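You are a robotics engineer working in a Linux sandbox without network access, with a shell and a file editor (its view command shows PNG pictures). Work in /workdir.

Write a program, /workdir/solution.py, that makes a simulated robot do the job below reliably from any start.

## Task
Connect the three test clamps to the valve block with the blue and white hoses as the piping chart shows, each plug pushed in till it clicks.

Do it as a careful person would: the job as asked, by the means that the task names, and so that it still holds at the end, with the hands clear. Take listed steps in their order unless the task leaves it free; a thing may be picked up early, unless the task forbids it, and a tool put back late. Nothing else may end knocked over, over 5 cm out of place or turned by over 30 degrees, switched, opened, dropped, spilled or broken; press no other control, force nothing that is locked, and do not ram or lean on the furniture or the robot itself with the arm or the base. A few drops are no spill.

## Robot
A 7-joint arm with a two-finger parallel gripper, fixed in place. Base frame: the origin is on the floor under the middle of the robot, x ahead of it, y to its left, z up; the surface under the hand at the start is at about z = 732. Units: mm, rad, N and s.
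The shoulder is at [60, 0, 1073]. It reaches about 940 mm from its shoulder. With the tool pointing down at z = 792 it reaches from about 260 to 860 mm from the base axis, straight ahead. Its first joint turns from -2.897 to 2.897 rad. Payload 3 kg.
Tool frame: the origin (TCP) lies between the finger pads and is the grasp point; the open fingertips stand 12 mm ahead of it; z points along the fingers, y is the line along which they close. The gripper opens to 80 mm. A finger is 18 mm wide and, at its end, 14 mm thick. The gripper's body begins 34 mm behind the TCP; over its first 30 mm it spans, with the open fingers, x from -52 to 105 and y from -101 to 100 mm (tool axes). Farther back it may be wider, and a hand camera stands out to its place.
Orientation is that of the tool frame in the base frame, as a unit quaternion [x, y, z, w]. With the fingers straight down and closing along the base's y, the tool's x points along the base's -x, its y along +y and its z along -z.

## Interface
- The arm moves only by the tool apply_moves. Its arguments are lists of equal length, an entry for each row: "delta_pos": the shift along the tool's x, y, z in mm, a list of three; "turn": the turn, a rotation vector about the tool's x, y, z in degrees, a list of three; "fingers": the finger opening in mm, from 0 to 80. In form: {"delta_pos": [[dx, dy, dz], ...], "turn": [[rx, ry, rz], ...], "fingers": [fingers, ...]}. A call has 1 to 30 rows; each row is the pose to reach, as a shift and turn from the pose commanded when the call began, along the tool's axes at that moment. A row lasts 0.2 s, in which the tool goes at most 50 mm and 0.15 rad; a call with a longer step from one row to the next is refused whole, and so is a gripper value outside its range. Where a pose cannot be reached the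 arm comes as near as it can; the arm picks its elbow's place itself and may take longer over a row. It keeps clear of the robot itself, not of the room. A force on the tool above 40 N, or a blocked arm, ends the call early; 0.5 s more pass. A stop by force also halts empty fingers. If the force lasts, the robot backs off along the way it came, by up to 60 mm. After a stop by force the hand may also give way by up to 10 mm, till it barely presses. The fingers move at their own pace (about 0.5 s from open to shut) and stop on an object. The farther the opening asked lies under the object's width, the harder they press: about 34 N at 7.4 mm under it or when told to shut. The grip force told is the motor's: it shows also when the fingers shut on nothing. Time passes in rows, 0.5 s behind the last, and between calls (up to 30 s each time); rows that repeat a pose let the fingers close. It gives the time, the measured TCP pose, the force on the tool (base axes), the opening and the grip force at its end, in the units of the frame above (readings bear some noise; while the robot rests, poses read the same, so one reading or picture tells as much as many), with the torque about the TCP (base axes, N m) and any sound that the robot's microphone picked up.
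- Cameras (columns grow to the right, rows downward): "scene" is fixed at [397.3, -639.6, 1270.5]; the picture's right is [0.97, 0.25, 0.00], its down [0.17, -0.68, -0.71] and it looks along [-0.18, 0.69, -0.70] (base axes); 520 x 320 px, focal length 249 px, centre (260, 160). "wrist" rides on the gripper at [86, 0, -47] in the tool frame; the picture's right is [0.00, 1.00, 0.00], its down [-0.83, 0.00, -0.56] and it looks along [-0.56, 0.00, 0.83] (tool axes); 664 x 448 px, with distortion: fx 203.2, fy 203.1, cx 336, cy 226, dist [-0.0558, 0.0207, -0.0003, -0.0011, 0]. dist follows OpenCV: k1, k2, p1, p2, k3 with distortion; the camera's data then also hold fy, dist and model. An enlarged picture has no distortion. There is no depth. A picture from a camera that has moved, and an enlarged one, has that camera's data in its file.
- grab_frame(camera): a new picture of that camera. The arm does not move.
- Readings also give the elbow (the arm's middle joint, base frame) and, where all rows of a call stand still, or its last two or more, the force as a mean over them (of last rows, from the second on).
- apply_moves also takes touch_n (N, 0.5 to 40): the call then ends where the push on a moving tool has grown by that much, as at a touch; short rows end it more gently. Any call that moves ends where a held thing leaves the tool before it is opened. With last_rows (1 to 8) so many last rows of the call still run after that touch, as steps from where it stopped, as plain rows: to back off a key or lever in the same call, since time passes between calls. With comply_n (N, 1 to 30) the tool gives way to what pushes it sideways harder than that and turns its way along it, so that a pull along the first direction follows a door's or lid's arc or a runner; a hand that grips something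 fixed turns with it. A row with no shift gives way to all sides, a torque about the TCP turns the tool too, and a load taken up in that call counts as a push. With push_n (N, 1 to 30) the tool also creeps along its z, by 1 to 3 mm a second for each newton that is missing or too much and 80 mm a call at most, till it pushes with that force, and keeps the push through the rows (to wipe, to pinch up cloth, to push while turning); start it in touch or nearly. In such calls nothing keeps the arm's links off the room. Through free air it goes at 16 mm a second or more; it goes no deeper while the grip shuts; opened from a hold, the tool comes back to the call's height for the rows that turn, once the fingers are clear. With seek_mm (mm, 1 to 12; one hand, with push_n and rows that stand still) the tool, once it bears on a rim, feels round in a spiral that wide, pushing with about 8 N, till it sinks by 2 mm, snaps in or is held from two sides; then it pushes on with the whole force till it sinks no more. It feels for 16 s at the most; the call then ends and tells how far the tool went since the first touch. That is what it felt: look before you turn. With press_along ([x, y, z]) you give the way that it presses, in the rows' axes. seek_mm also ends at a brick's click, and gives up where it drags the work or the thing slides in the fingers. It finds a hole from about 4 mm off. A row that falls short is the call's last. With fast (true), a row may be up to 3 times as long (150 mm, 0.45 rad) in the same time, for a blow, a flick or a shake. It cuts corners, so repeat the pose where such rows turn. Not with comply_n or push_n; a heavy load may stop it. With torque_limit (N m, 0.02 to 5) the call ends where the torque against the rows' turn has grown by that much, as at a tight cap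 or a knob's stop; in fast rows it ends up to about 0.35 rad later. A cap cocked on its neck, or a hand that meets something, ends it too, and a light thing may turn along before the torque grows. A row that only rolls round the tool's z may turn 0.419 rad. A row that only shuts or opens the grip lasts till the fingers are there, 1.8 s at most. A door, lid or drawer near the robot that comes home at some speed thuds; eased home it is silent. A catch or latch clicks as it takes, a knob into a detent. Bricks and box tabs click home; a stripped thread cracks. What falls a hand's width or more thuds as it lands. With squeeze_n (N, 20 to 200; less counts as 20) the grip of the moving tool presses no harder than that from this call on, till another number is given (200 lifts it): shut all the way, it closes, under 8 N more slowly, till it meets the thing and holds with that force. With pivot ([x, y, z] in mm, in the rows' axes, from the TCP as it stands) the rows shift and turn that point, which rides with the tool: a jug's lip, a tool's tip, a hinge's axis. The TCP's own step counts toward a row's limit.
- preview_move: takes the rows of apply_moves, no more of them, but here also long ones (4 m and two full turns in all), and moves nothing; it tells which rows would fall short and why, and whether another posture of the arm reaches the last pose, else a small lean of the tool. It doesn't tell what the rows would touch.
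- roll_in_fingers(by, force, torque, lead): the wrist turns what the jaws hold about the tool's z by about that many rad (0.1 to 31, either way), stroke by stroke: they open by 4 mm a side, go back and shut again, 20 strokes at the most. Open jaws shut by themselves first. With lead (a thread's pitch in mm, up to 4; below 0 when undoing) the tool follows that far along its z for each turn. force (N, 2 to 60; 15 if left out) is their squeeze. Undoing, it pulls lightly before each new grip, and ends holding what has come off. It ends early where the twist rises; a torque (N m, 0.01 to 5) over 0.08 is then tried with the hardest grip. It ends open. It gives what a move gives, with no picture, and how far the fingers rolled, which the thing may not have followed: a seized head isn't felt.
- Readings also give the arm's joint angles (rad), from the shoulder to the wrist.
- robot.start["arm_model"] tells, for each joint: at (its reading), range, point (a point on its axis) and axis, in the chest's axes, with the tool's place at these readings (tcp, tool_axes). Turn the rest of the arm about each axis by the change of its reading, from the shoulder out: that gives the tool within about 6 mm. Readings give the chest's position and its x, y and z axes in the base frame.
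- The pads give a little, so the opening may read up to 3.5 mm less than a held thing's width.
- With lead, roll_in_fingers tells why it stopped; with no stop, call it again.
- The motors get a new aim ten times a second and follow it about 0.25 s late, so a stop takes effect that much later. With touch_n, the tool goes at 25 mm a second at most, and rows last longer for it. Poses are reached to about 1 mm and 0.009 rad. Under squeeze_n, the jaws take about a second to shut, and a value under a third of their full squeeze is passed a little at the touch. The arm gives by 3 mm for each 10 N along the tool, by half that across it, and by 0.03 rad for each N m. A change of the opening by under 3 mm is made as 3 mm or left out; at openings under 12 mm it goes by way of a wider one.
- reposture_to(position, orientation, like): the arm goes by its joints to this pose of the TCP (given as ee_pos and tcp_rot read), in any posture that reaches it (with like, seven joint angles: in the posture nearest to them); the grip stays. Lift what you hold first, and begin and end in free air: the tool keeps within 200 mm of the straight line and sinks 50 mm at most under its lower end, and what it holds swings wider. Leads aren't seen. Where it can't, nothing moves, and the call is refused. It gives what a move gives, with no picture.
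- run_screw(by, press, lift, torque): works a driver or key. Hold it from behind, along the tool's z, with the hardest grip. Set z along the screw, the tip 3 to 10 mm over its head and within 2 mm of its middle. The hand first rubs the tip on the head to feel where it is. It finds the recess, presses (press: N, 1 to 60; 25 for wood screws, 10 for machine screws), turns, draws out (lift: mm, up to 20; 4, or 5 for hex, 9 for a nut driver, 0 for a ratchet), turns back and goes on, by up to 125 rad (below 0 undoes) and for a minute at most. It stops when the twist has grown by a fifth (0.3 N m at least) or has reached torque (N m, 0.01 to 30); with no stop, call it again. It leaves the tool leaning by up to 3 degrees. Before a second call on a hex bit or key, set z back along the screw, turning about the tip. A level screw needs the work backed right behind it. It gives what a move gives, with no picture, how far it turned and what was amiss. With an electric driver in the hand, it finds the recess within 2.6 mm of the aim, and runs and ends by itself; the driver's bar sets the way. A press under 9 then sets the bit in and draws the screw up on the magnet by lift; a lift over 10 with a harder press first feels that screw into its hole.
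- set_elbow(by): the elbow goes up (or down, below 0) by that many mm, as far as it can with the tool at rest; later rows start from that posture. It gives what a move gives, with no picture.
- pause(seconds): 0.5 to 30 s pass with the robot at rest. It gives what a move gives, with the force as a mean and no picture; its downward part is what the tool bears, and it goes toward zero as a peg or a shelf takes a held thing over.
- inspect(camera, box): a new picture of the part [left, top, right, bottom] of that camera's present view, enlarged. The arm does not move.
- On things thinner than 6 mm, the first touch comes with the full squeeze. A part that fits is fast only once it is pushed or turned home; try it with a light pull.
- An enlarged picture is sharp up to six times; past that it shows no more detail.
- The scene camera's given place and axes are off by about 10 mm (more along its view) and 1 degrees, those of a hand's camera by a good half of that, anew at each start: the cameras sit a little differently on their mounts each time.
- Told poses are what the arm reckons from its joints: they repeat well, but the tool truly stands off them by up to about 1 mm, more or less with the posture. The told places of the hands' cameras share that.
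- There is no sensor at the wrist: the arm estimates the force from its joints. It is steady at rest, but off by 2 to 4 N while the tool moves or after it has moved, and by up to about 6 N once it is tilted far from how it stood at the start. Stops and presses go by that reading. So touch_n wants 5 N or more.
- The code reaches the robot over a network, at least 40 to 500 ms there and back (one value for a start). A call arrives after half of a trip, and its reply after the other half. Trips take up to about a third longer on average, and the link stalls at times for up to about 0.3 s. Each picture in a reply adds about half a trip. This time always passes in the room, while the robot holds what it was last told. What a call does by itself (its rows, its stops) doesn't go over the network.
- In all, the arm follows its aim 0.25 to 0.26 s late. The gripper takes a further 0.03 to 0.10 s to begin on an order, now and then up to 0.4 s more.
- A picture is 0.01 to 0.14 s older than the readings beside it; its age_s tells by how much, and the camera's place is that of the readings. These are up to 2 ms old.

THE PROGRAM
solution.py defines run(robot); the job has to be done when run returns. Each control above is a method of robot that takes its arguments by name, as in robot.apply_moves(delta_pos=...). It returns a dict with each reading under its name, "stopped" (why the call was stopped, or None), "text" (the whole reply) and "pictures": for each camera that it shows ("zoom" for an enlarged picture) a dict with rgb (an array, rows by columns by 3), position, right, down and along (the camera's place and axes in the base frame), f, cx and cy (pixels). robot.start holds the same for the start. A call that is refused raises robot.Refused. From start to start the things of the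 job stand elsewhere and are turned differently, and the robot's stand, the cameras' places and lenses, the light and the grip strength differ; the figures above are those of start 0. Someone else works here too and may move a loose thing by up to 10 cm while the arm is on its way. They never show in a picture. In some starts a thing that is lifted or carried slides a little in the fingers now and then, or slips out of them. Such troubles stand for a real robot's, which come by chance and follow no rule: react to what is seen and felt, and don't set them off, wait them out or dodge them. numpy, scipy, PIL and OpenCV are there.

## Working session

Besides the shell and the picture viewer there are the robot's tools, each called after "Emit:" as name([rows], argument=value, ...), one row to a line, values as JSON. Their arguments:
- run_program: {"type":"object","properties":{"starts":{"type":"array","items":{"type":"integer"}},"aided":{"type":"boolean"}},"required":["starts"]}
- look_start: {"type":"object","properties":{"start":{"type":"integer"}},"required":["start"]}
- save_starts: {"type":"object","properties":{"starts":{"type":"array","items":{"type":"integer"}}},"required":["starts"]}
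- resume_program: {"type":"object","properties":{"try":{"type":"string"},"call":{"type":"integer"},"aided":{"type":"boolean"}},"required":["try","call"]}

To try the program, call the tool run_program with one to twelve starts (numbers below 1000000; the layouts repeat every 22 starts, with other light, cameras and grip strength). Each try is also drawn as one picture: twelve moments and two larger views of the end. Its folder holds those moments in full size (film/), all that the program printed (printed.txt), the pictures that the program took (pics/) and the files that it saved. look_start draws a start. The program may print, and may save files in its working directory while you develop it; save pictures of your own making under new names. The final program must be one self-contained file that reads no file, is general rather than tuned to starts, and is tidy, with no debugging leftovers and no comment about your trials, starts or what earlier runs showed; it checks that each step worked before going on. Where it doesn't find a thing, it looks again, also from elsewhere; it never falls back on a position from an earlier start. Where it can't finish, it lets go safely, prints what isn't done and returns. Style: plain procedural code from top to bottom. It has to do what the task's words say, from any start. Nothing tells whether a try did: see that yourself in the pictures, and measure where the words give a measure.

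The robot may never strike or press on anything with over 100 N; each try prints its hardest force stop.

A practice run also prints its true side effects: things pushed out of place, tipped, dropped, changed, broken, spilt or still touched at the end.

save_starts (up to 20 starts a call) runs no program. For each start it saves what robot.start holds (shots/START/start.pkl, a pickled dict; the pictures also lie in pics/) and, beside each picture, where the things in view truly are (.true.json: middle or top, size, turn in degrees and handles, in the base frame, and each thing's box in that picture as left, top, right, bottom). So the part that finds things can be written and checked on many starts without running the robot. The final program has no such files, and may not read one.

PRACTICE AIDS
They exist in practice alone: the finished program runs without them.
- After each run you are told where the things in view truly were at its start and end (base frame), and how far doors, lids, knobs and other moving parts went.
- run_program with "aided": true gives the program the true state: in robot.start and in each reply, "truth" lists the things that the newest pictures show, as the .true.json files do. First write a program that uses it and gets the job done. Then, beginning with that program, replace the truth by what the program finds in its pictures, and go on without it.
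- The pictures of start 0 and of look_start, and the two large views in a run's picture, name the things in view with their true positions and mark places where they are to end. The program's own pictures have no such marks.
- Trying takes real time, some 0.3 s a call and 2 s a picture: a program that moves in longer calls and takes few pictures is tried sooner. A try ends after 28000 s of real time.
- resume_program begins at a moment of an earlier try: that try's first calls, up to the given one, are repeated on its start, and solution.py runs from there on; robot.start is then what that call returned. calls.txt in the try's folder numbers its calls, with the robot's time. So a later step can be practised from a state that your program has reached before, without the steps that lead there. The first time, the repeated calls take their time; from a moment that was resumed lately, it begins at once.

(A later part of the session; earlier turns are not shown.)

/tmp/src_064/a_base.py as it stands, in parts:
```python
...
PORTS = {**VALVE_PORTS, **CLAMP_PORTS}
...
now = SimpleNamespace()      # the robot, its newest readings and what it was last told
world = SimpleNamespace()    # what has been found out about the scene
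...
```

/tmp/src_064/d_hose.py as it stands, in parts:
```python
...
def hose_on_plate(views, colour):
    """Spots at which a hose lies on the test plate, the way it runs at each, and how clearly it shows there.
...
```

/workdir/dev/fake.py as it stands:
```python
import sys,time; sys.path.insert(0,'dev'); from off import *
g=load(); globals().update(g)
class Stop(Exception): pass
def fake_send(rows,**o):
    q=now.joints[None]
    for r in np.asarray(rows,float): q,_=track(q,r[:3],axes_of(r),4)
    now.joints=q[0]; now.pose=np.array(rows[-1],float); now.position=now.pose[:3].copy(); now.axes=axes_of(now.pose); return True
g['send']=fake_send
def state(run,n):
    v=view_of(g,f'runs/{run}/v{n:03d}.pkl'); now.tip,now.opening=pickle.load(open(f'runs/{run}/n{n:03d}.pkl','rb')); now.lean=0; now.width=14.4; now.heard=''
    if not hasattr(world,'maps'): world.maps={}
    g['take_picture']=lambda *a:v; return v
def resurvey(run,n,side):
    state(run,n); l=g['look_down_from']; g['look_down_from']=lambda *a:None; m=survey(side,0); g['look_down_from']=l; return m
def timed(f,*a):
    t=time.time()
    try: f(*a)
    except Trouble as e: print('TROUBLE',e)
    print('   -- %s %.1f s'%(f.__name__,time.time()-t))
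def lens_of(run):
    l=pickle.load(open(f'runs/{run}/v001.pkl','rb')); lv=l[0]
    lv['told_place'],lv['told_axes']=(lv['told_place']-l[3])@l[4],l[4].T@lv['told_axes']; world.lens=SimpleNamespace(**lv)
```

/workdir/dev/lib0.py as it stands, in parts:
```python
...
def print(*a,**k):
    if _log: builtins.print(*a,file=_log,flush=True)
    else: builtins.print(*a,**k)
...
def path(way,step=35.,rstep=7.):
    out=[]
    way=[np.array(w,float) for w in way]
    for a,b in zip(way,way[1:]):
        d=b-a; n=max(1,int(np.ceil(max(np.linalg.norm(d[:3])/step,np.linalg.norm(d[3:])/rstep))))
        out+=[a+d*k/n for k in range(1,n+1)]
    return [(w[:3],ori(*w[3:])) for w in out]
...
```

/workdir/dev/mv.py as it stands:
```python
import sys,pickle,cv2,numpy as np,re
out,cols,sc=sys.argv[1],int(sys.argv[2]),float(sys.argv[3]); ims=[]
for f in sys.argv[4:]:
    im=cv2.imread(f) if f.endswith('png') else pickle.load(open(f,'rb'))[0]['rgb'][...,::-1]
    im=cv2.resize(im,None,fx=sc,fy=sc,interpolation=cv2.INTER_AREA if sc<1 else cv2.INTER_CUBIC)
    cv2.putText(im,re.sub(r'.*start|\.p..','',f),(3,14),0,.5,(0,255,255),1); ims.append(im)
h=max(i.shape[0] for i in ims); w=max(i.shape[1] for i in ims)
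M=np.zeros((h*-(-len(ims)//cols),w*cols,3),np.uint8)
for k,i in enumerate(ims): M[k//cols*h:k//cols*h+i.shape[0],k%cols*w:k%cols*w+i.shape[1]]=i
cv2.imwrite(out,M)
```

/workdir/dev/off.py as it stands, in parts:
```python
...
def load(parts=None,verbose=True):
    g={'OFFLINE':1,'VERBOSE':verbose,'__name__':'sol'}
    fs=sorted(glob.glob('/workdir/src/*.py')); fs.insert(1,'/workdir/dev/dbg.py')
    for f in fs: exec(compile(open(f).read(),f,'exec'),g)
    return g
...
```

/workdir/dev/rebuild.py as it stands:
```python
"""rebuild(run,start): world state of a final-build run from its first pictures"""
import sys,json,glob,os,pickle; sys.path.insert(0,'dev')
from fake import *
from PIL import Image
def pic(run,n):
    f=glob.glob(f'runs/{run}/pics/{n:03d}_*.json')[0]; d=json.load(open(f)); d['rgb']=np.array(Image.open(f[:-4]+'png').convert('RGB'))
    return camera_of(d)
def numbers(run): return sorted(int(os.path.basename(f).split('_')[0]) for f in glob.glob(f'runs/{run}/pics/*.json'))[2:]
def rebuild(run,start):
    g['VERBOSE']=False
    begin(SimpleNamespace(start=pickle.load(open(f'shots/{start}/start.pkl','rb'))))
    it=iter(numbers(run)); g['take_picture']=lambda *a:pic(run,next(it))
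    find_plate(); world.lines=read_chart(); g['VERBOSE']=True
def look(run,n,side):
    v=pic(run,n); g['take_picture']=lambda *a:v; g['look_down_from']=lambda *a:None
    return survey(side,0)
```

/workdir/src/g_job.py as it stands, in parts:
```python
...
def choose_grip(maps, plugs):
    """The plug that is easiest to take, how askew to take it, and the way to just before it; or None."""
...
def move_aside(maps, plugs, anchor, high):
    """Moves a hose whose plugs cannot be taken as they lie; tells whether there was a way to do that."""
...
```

View /workdir/runs/064_start1769/film.png

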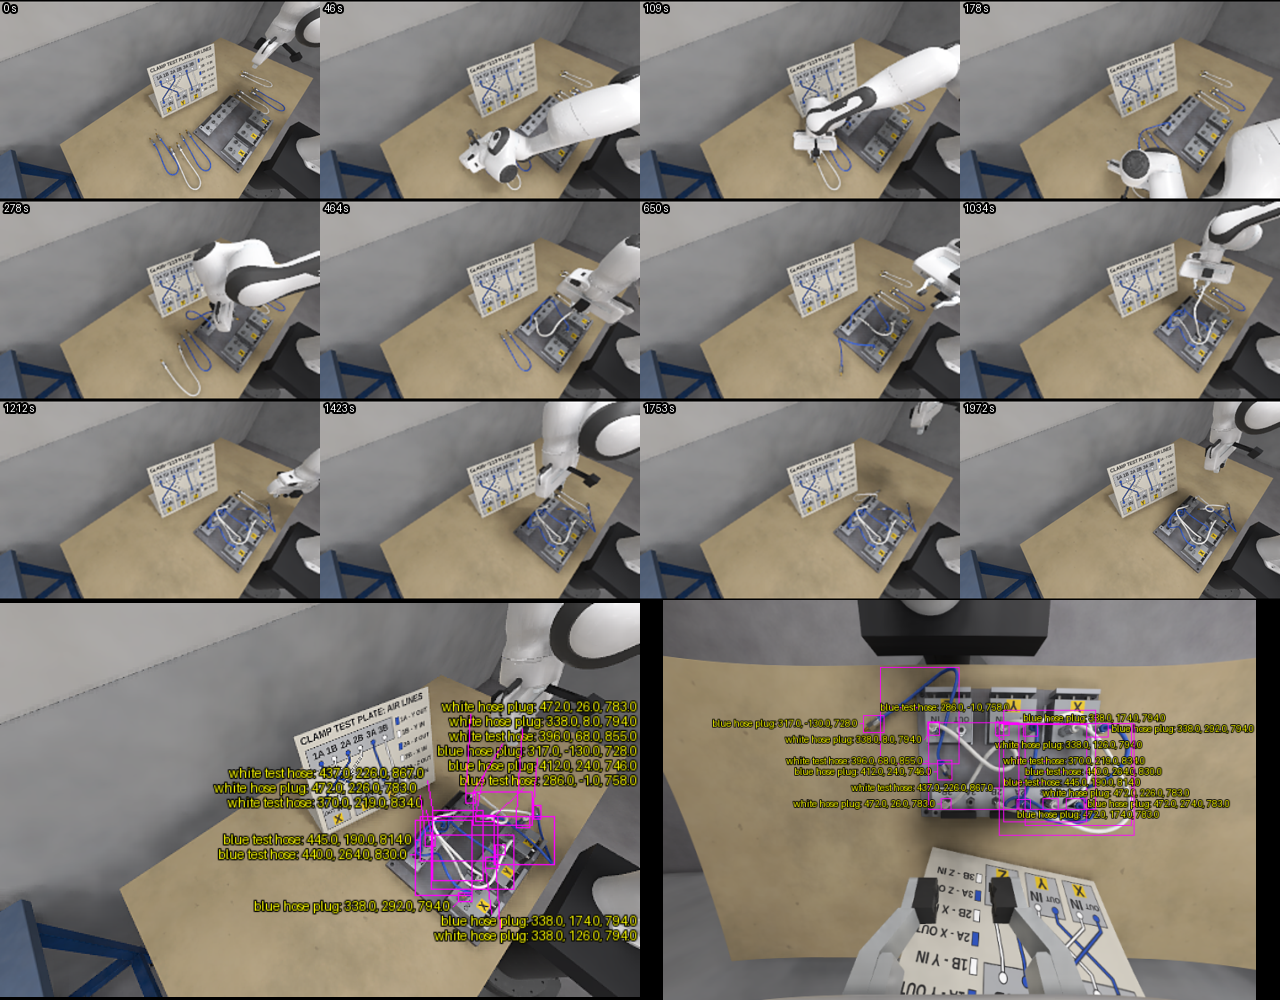

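```bash
cd /workdir; P=runs/064_start1769/pics; python3 dev/mv.py v/a.png 3 0.68 $P/{422,437,449,451,463,468,472,479,483,487,491,498}_zoom.png; sed -n 400,430p runs/064_start1769/calls.txt | tr '\n' ';'
```

```text
400 1130.0 s inspect;401 1135.7 s apply_moves;402 1136.0 s inspect;403 1145.2 s apply_moves;404 1146.4 s apply_moves;405 1150.2 s apply_moves;406 1151.8 s apply_moves;407 1154.6 s apply_moves;408 1156.7 s apply_moves;409 1158.0 s pause;410 1159.6 s apply_moves;411 1165.3 s apply_moves;412 1171.6 s apply_moves;413 1171.9 s inspect;414 1180.7 s apply_moves;415 1182.9 s reposture_to;416 1183.2 s inspect;417 1189.2 s apply_moves;418 1189.5 s inspect;419 1198.4 s apply_moves;420 1198.7 s inspect;421 1203.4 s apply_moves;422 1203.7 s inspect;423 1212.4 s apply_moves;424 1213.7 s pause;425 1215.1 s apply_moves;426 1221.9 s apply_moves;427 1227.8 s apply_moves;428 1228.1 s inspect;429 1237.0 s apply_moves;430 1237.3 s inspect;
```

Emit:
save_starts(starts=[1781,1770,1760,1762,1763,1764,1765,1767,1769,1772,1773,1774])

```text
shots/1781: start.pkl, pics/000_scene.true.json, pics/000_wrist.true.json
shots/1770: start.pkl, pics/000_scene.true.json, pics/000_wrist.true.json
shots/1760: start.pkl, pics/000_scene.true.json, pics/000_wrist.true.json
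shots/1762: start.pkl, pics/000_scene.true.json, pics/000_wrist.true.json
shots/1763: start.pkl, pics/000_scene.true.json, pics/000_wrist.true.json
shots/1764: start.pkl, pics/000_scene.true.json, pics/000_wrist.true.json
shots/1765: start.pkl, pics/000_scene.true.json, pics/000_wrist.true.json
shots/1767: start.pkl, pics/000_scene.true.json, pics/000_wrist.true.json
shots/1769: start.pkl, pics/000_scene.true.json, pics/000_wrist.true.json
shots/1772: start.pkl, pics/000_scene.true.json, pics/000_wrist.true.json
shots/1773: start.pkl, pics/000_scene.true.json, pics/000_wrist.true.json
shots/1774: start.pkl, pics/000_scene.true.json, pics/000_wrist.true.json
```

View /workdir/v/a.png

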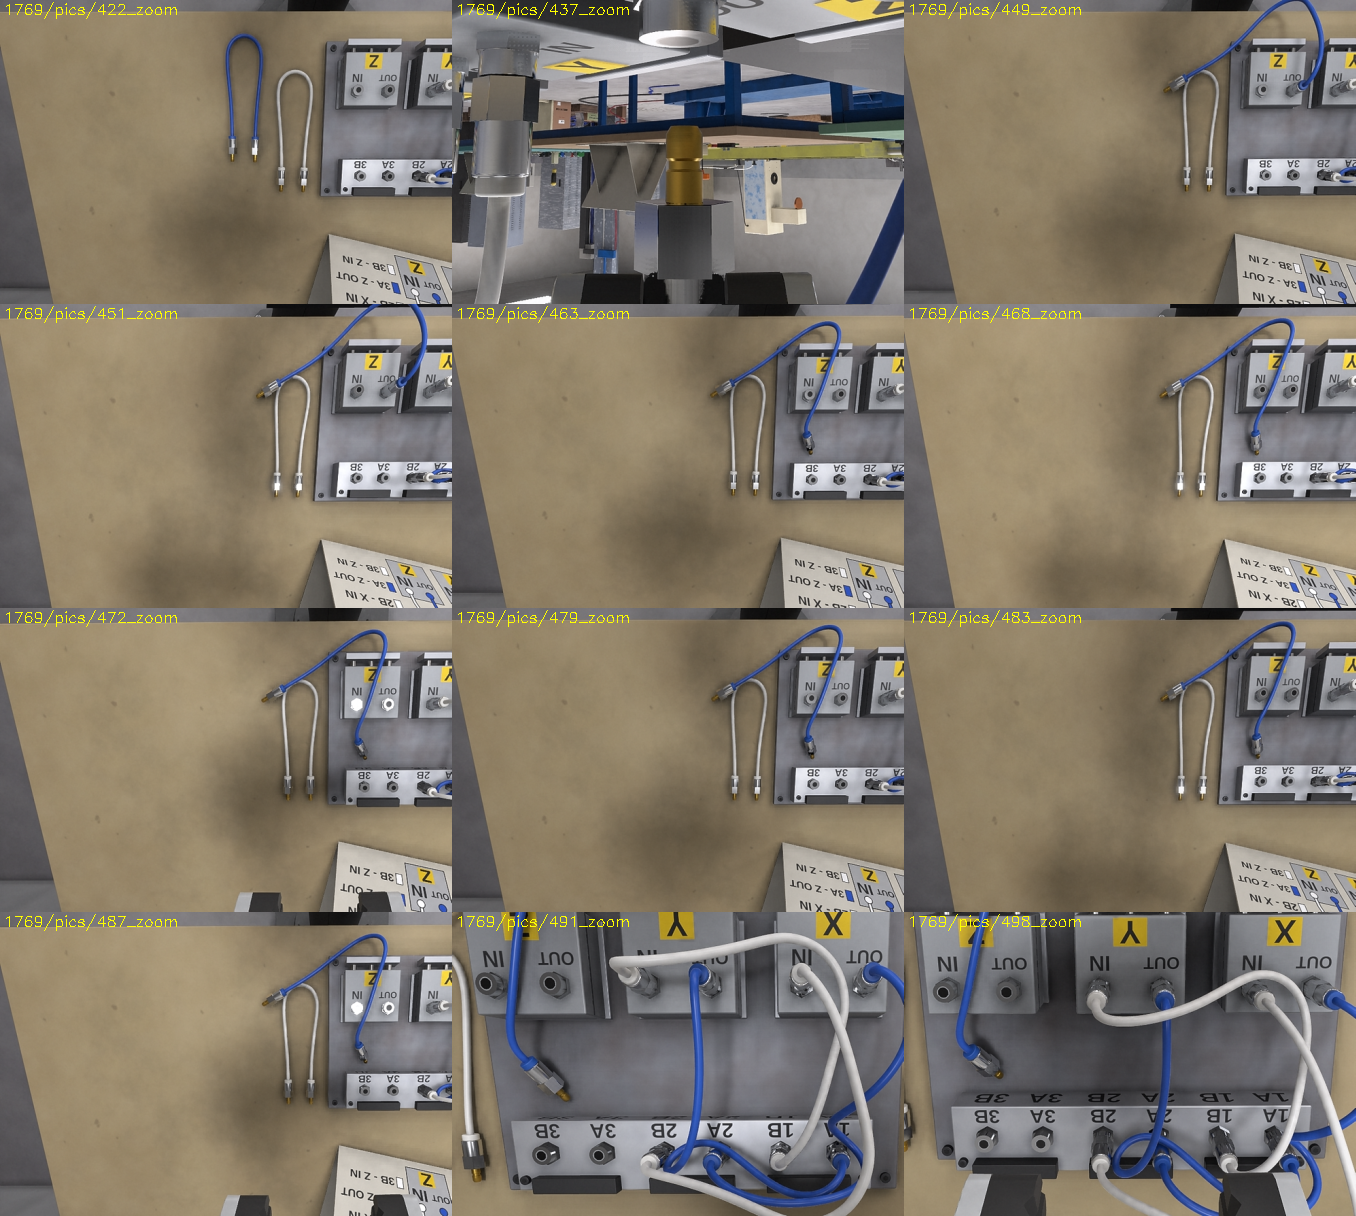

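```bash
cd /workdir; cat > dev/t62.py <<'E'
import sys; sys.path.insert(0,'dev')
from rebuild import *
run='064_start1769'; rebuild(run,1769); print(world.plate)
world.plugged=set(PORTS)-{'3A','3B','Z IN','Z OUT'}; now.reply={'stopped':None,'clock':0}; now.width=29
ld=g['look_down_from']; g['reposture']=lambda p:None
def sf(o): raise Stop
for n,att in ((449,0),(463,0),(468,1),(472,2),(487,2)):
    g['VERBOSE']=False; x,y=((30, 270), (90, 330), (-30, 200))[att]; ld(x,-y,480); g['VERBOSE']=True
    print('=== picture',n,now.joints.round(2)); m=look(run,n,-1); pl=[p for p in m.plugs if p.colour=='blue']
    print(choose_grip(m,pl)); g['set_fingers']=sf; q=now.joints.copy(); p=now.pose.copy()
    try: print(move_aside(m,pl,'Z OUT' if n==449 else None,att>0))
    except Stop: print('pinched',now.joints.round(2))
    now.joints,now.pose=q,p; world.shunned=[]
vs=[pic(run,n) for n in (491,493,495,498)]
print(hose_on_plate(vs,'blue'))
E
python3 dev/t62.py 2>&1 | cut -c1-150 | grep -v "^way\|^send"
```

```text
[405.42 150.23 720.83   0.11]
=== picture 449 [-0.09 -0.08 -0.13  1.98 -0.09  1.62 -0.21]
  plug blue [ -76.96 -298.85    8.  ] yaw -60 score 3.1 len 390 False inf
  plug white [ 100.66 -217.2     8.  ] yaw -1 score 3.1 len 370 True inf
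  plug white [  99.9  -259.27    8.  ] yaw -1 score 3.1 len 365 True inf
  rate [ -76.96 -298.85    8.  ] 0 room -1.4 clutter 0.23 0
  rate [ -76.96 -298.85    8.  ] -14 room 6.3 clutter 0.21 0
  rate [ -76.96 -298.85    8.  ] 14 room -13.5 clutter 0.11 0
  rate [ -76.96 -298.85    8.  ] -28 room 2.6 clutter 0.20 0
  rate [ -76.96 -298.85    8.  ] 28 room -15.7 clutter 0.00 0
no way miss 0.09100974884969042 []
None
Traceback (most recent call last):
  File "/workdir/dev/t62.py", line 11, in <module>
    try: print(move_aside(m,pl,'Z OUT' if n==449 else None,att>0))
               ~~~~~~~~~~^^^^^^^^^^^^^^^^^^^^^^^^^^^^^^^^^^^^^^^^
  File "/workdir/src/g_job.py", line 289, in move_aside
    return bool(poses) and set_aside(poses, np.array(costs), hose_yaws, maps.side, anchor, high)
                           ~~~~~~~~~^^^^^^^^^^^^^^^^^^^^^^^^^^^^^^^^^^^^^^^^^^^^^^^^^^^^^^^^^^^^
  File "/workdir/src/g_job.py", line 241, in set_aside
    spot = clear_spot(placed(world.plate, (40, side * 350, 0)), anchor)
  File "/workdir/src/g_job.py", line 204, in clear_spot
    maps = world.maps[side_of(near) if anchor is None else world.side]
                                                           ^^^^^^^^^^
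AttributeError: 'types.SimpleNamespace' object has no attribute 'side'
```

```bash
cd /workdir; cmp solution.py /tmp/solution_064.py && echo same; wc solution.py; ls runs | tail -20; cat dev/pl.py; cat dev/mv.py
```

```text
same
 1609 10217 79245 solution.py
059_start1557
059_start1558
059_start1559
059_start1560
059_start1561
061_start1561
062_start1546
063_start1550
064_start1760
064_start1762
064_start1763
064_start1764
064_start1765
064_start1767
064_start1769
064_start1770
064_start1772
064_start1773
064_start1774
064_start1781
import glob,os,sys
run=sys.argv[1]; lo,hi=float(sys.argv[2]),float(sys.argv[3])
fs=sorted(glob.glob(f'runs/{run}/pics/*.png'),key=lambda f:int(os.path.basename(f).split('_')[0]))[2:]
calls=[l.split() for l in open(f'runs/{run}/calls.txt') if 'inspect' in l or 'grab' in l]
import json
for f,c in zip(fs,calls):
    z=json.load(open(f[:-3]+'json'))['position'][2]
    if lo<float(c[1])<hi: print(os.path.basename(f)[:3]+':%s@%.0f/z%.0f'%(c[0],float(c[1]),z),end=' ')
import sys,pickle,cv2,numpy as np,re
out,cols,sc=sys.argv[1],int(sys.argv[2]),float(sys.argv[3]); ims=[]
for f in sys.argv[4:]:
    im=cv2.imread(f) if f.endswith('png') else pickle.load(open(f,'rb'))[0]['rgb'][...,::-1]
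    im=cv2.resize(im,None,fx=sc,fy=sc,interpolation=cv2.INTER_AREA if sc<1 else cv2.INTER_CUBIC)
    cv2.putText(im,re.sub(r'.*start|\.p..','',f),(3,14),0,.5,(0,255,255),1); ims.append(im)
h=max(i.shape[0] for i in ims); w=max(i.shape[1] for i in ims)
M=np.zeros((h*-(-len(ims)//cols),w*cols,3),np.uint8)
for k,i in enumerate(ims): M[k//cols*h:k//cols*h+i.shape[0],k%cols*w:k%cols*w+i.shape[1]]=i
cv2.imwrite(out,M)
```

```bash
cd /workdir; for r in runs/064_*; do echo $r; tail -8 $r/printed.txt; python3 - <<E
import glob,os,json
fs=sorted(glob.glob('$r/pics/*.png'),key=lambda f:int(os.path.basename(f).split('_')[0]))
print([(os.path.basename(f),round(json.load(open(f[:-3]+'json'))['position'][2])) for f in fs[-9:]])
E
done
```

```text
runs/064_start1760
3A to Z OUT: the plug was taken badly; trying again
All six hoses are connected.
[('470_zoom.png', 886), ('471_zoom.png', 886), ('475_zoom.png', 883), ('476_zoom.png', 883), ('479_zoom.png', 885), ('480_zoom.png', 885), ('483_zoom.png', 1122), ('485_zoom.png', 1121), ('487_zoom.png', 1121)]
runs/064_start1762
1B to Y IN: the plug slipped out; trying again
1B to Y IN: the plug was taken badly; trying again
1B to Y IN: the plug was taken badly; trying again
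All six hoses are connected.
[('519_zoom.png', 885), ('520_zoom.png', 885), ('524_zoom.png', 882), ('525_zoom.png', 882), ('527_zoom.png', 885), ('528_zoom.png', 885), ('531_zoom.png', 1120), ('533_zoom.png', 1120), ('535_zoom.png', 1121)]
runs/064_start1763
1B to Y IN: the plug was taken badly; trying again
1B to Y IN: the plug was taken badly; trying again
All six hoses are connected.
[('440_zoom.png', 886), ('441_zoom.png', 886), ('445_zoom.png', 885), ('446_zoom.png', 885), ('448_zoom.png', 885), ('449_zoom.png', 885), ('452_zoom.png', 1121), ('454_zoom.png', 1121), ('456_zoom.png', 1120)]
runs/064_start1764
2B to X IN: the fingers met something beside the plug; trying again
All six hoses are connected.
[('450_zoom.png', 884), ('451_zoom.png', 884), ('456_zoom.png', 886), ('457_zoom.png', 886), ('459_zoom.png', 886), ('460_zoom.png', 886), ('464_zoom.png', 1121), ('466_zoom.png', 1121), ('468_zoom.png', 1121)]
runs/064_start1765
1B to Y IN: the fingers did not close on a plug; trying again
2B to X IN: the plug has shifted in the fingers; trying again
2B to X IN: the hose from port X IN could not be lifted out; trying again
1A to Y OUT: the hose from port 1A could not be lifted out; trying again
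2A to X OUT: the fingers did not close on a hose; trying again
2A to X OUT: the plug was taken badly; trying again
2B to X IN: the plug was held up or lost over port X IN; trying again
All six hoses are connected.
[('839_zoom.png', 885), ('840_zoom.png', 885), ('845_zoom.png', 884), ('846_zoom.png', 884), ('848_zoom.png', 885), ('849_zoom.png', 885), ('852_zoom.png', 1121), ('854_zoom.png', 1121), ('856_zoom.png', 1120)]
runs/064_start1767
2B to X IN: the plug did not click into port X IN; trying again
2B to X IN: the plug did not click into port X IN; trying again
2B to X IN: the hand is caught in a hose; trying again
2B to X IN: the plug is not where it was seen; trying again
2B to X IN: the plug is not where it was seen; trying again
All six hoses are connected.
[('696_zoom.png', 886), ('697_zoom.png', 886), ('701_zoom.png', 886), ('702_zoom.png', 886), ('704_zoom.png', 886), ('705_zoom.png', 886), ('708_zoom.png', 1122), ('710_zoom.png', 1121), ('713_zoom.png', 1122)]
runs/064_start1769
3A to Z OUT: the hand met something on its way to a hose; trying again
3A to Z OUT: no blue hose was found that can be taken; trying again
3A to Z OUT: no blue hose was found that can be taken; trying again
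3A to Z OUT: no blue hose was found that can be taken; trying again
3A to Z OUT: no blue hose was found that can be taken; trying again
3B to Z IN: the plug was held up or lost on its way; trying again
3B to Z IN: the plug was held up or lost on its way; trying again
Not done: 3A to Z OUT is not connected
[('730_zoom.png', 886), ('731_zoom.png', 886), ('733_zoom.png', 886), ('734_zoom.png', 886), ('740_zoom.png', 886), ('741_zoom.png', 886), ('744_zoom.png', 1122), ('746_zoom.png', 1122), ('748_zoom.png', 1122)]
runs/064_start1770
1B to Y IN: the fingers did not close on a plug; trying again
3B to Z IN: the plug slipped out; trying again
3B to Z IN: the plug was taken badly; trying again
All six hoses are connected.
[('493_zoom.png', 887), ('494_zoom.png', 887), ('498_zoom.png', 886), ('499_zoom.png', 886), ('502_zoom.png', 884), ('503_zoom.png', 884), ('506_zoom.png', 1121), ('508_zoom.png', 1120), ('510_zoom.png', 1121)]
runs/064_start1772
1B to Y IN: the plug was taken badly; trying again
1B to Y IN: the plug was taken badly; trying again
1B to Y IN: the plug was taken badly; trying again
1B to Y IN: the plug does not sit well in the fingers; trying again
All six hoses are connected.
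[('564_zoom.png', 886), ('565_zoom.png', 886), ('570_zoom.png', 887), ('571_zoom.png', 887), ('573_zoom.png', 886), ('574_zoom.png', 886), ('577_zoom.png', 1121), ('579_zoom.png', 1121), ('581_zoom.png', 1121)]
runs/064_start1773
All six hoses are connected.
[('406_zoom.png', 887), ('407_zoom.png', 887), ('411_zoom.png', 886), ('412_zoom.png', 886), ('415_zoom.png', 886), ('416_zoom.png', 886), ('419_zoom.png', 1123), ('421_zoom.png', 1123), ('423_zoom.png', 1123)]
runs/064_start1774
1A to Y OUT: the plug was taken badly; trying again
1B to Y IN: the plug was taken badly; trying again
3A to Z OUT: no blue hose was found that can be taken; trying again
3B to Z IN: the plug in port 3B could not be gripped; trying again
All six hoses are connected.
[('546_zoom.png', 885), ('547_zoom.png', 885), ('552_zoom.png', 884), ('553_zoom.png', 884), ('555_zoom.png', 885), ('556_zoom.png', 885), ('559_zoom.png', 1118), ('561_zoom.png', 1120), ('563_zoom.png', 1120)]
runs/064_start1781
1A to Y OUT: the fingers did not close on a hose; trying again
1B to Y IN: the plug was taken badly; trying again
All six hoses are connected.
[('409_zoom.png', 886), ('410_zoom.png', 886), ('414_zoom.png', 886), ('415_zoom.png', 886), ('417_zoom.png', 886), ('418_zoom.png', 886), ('421_zoom.png', 1121), ('423_zoom.png', 1121), ('425_zoom.png', 1121)]
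```

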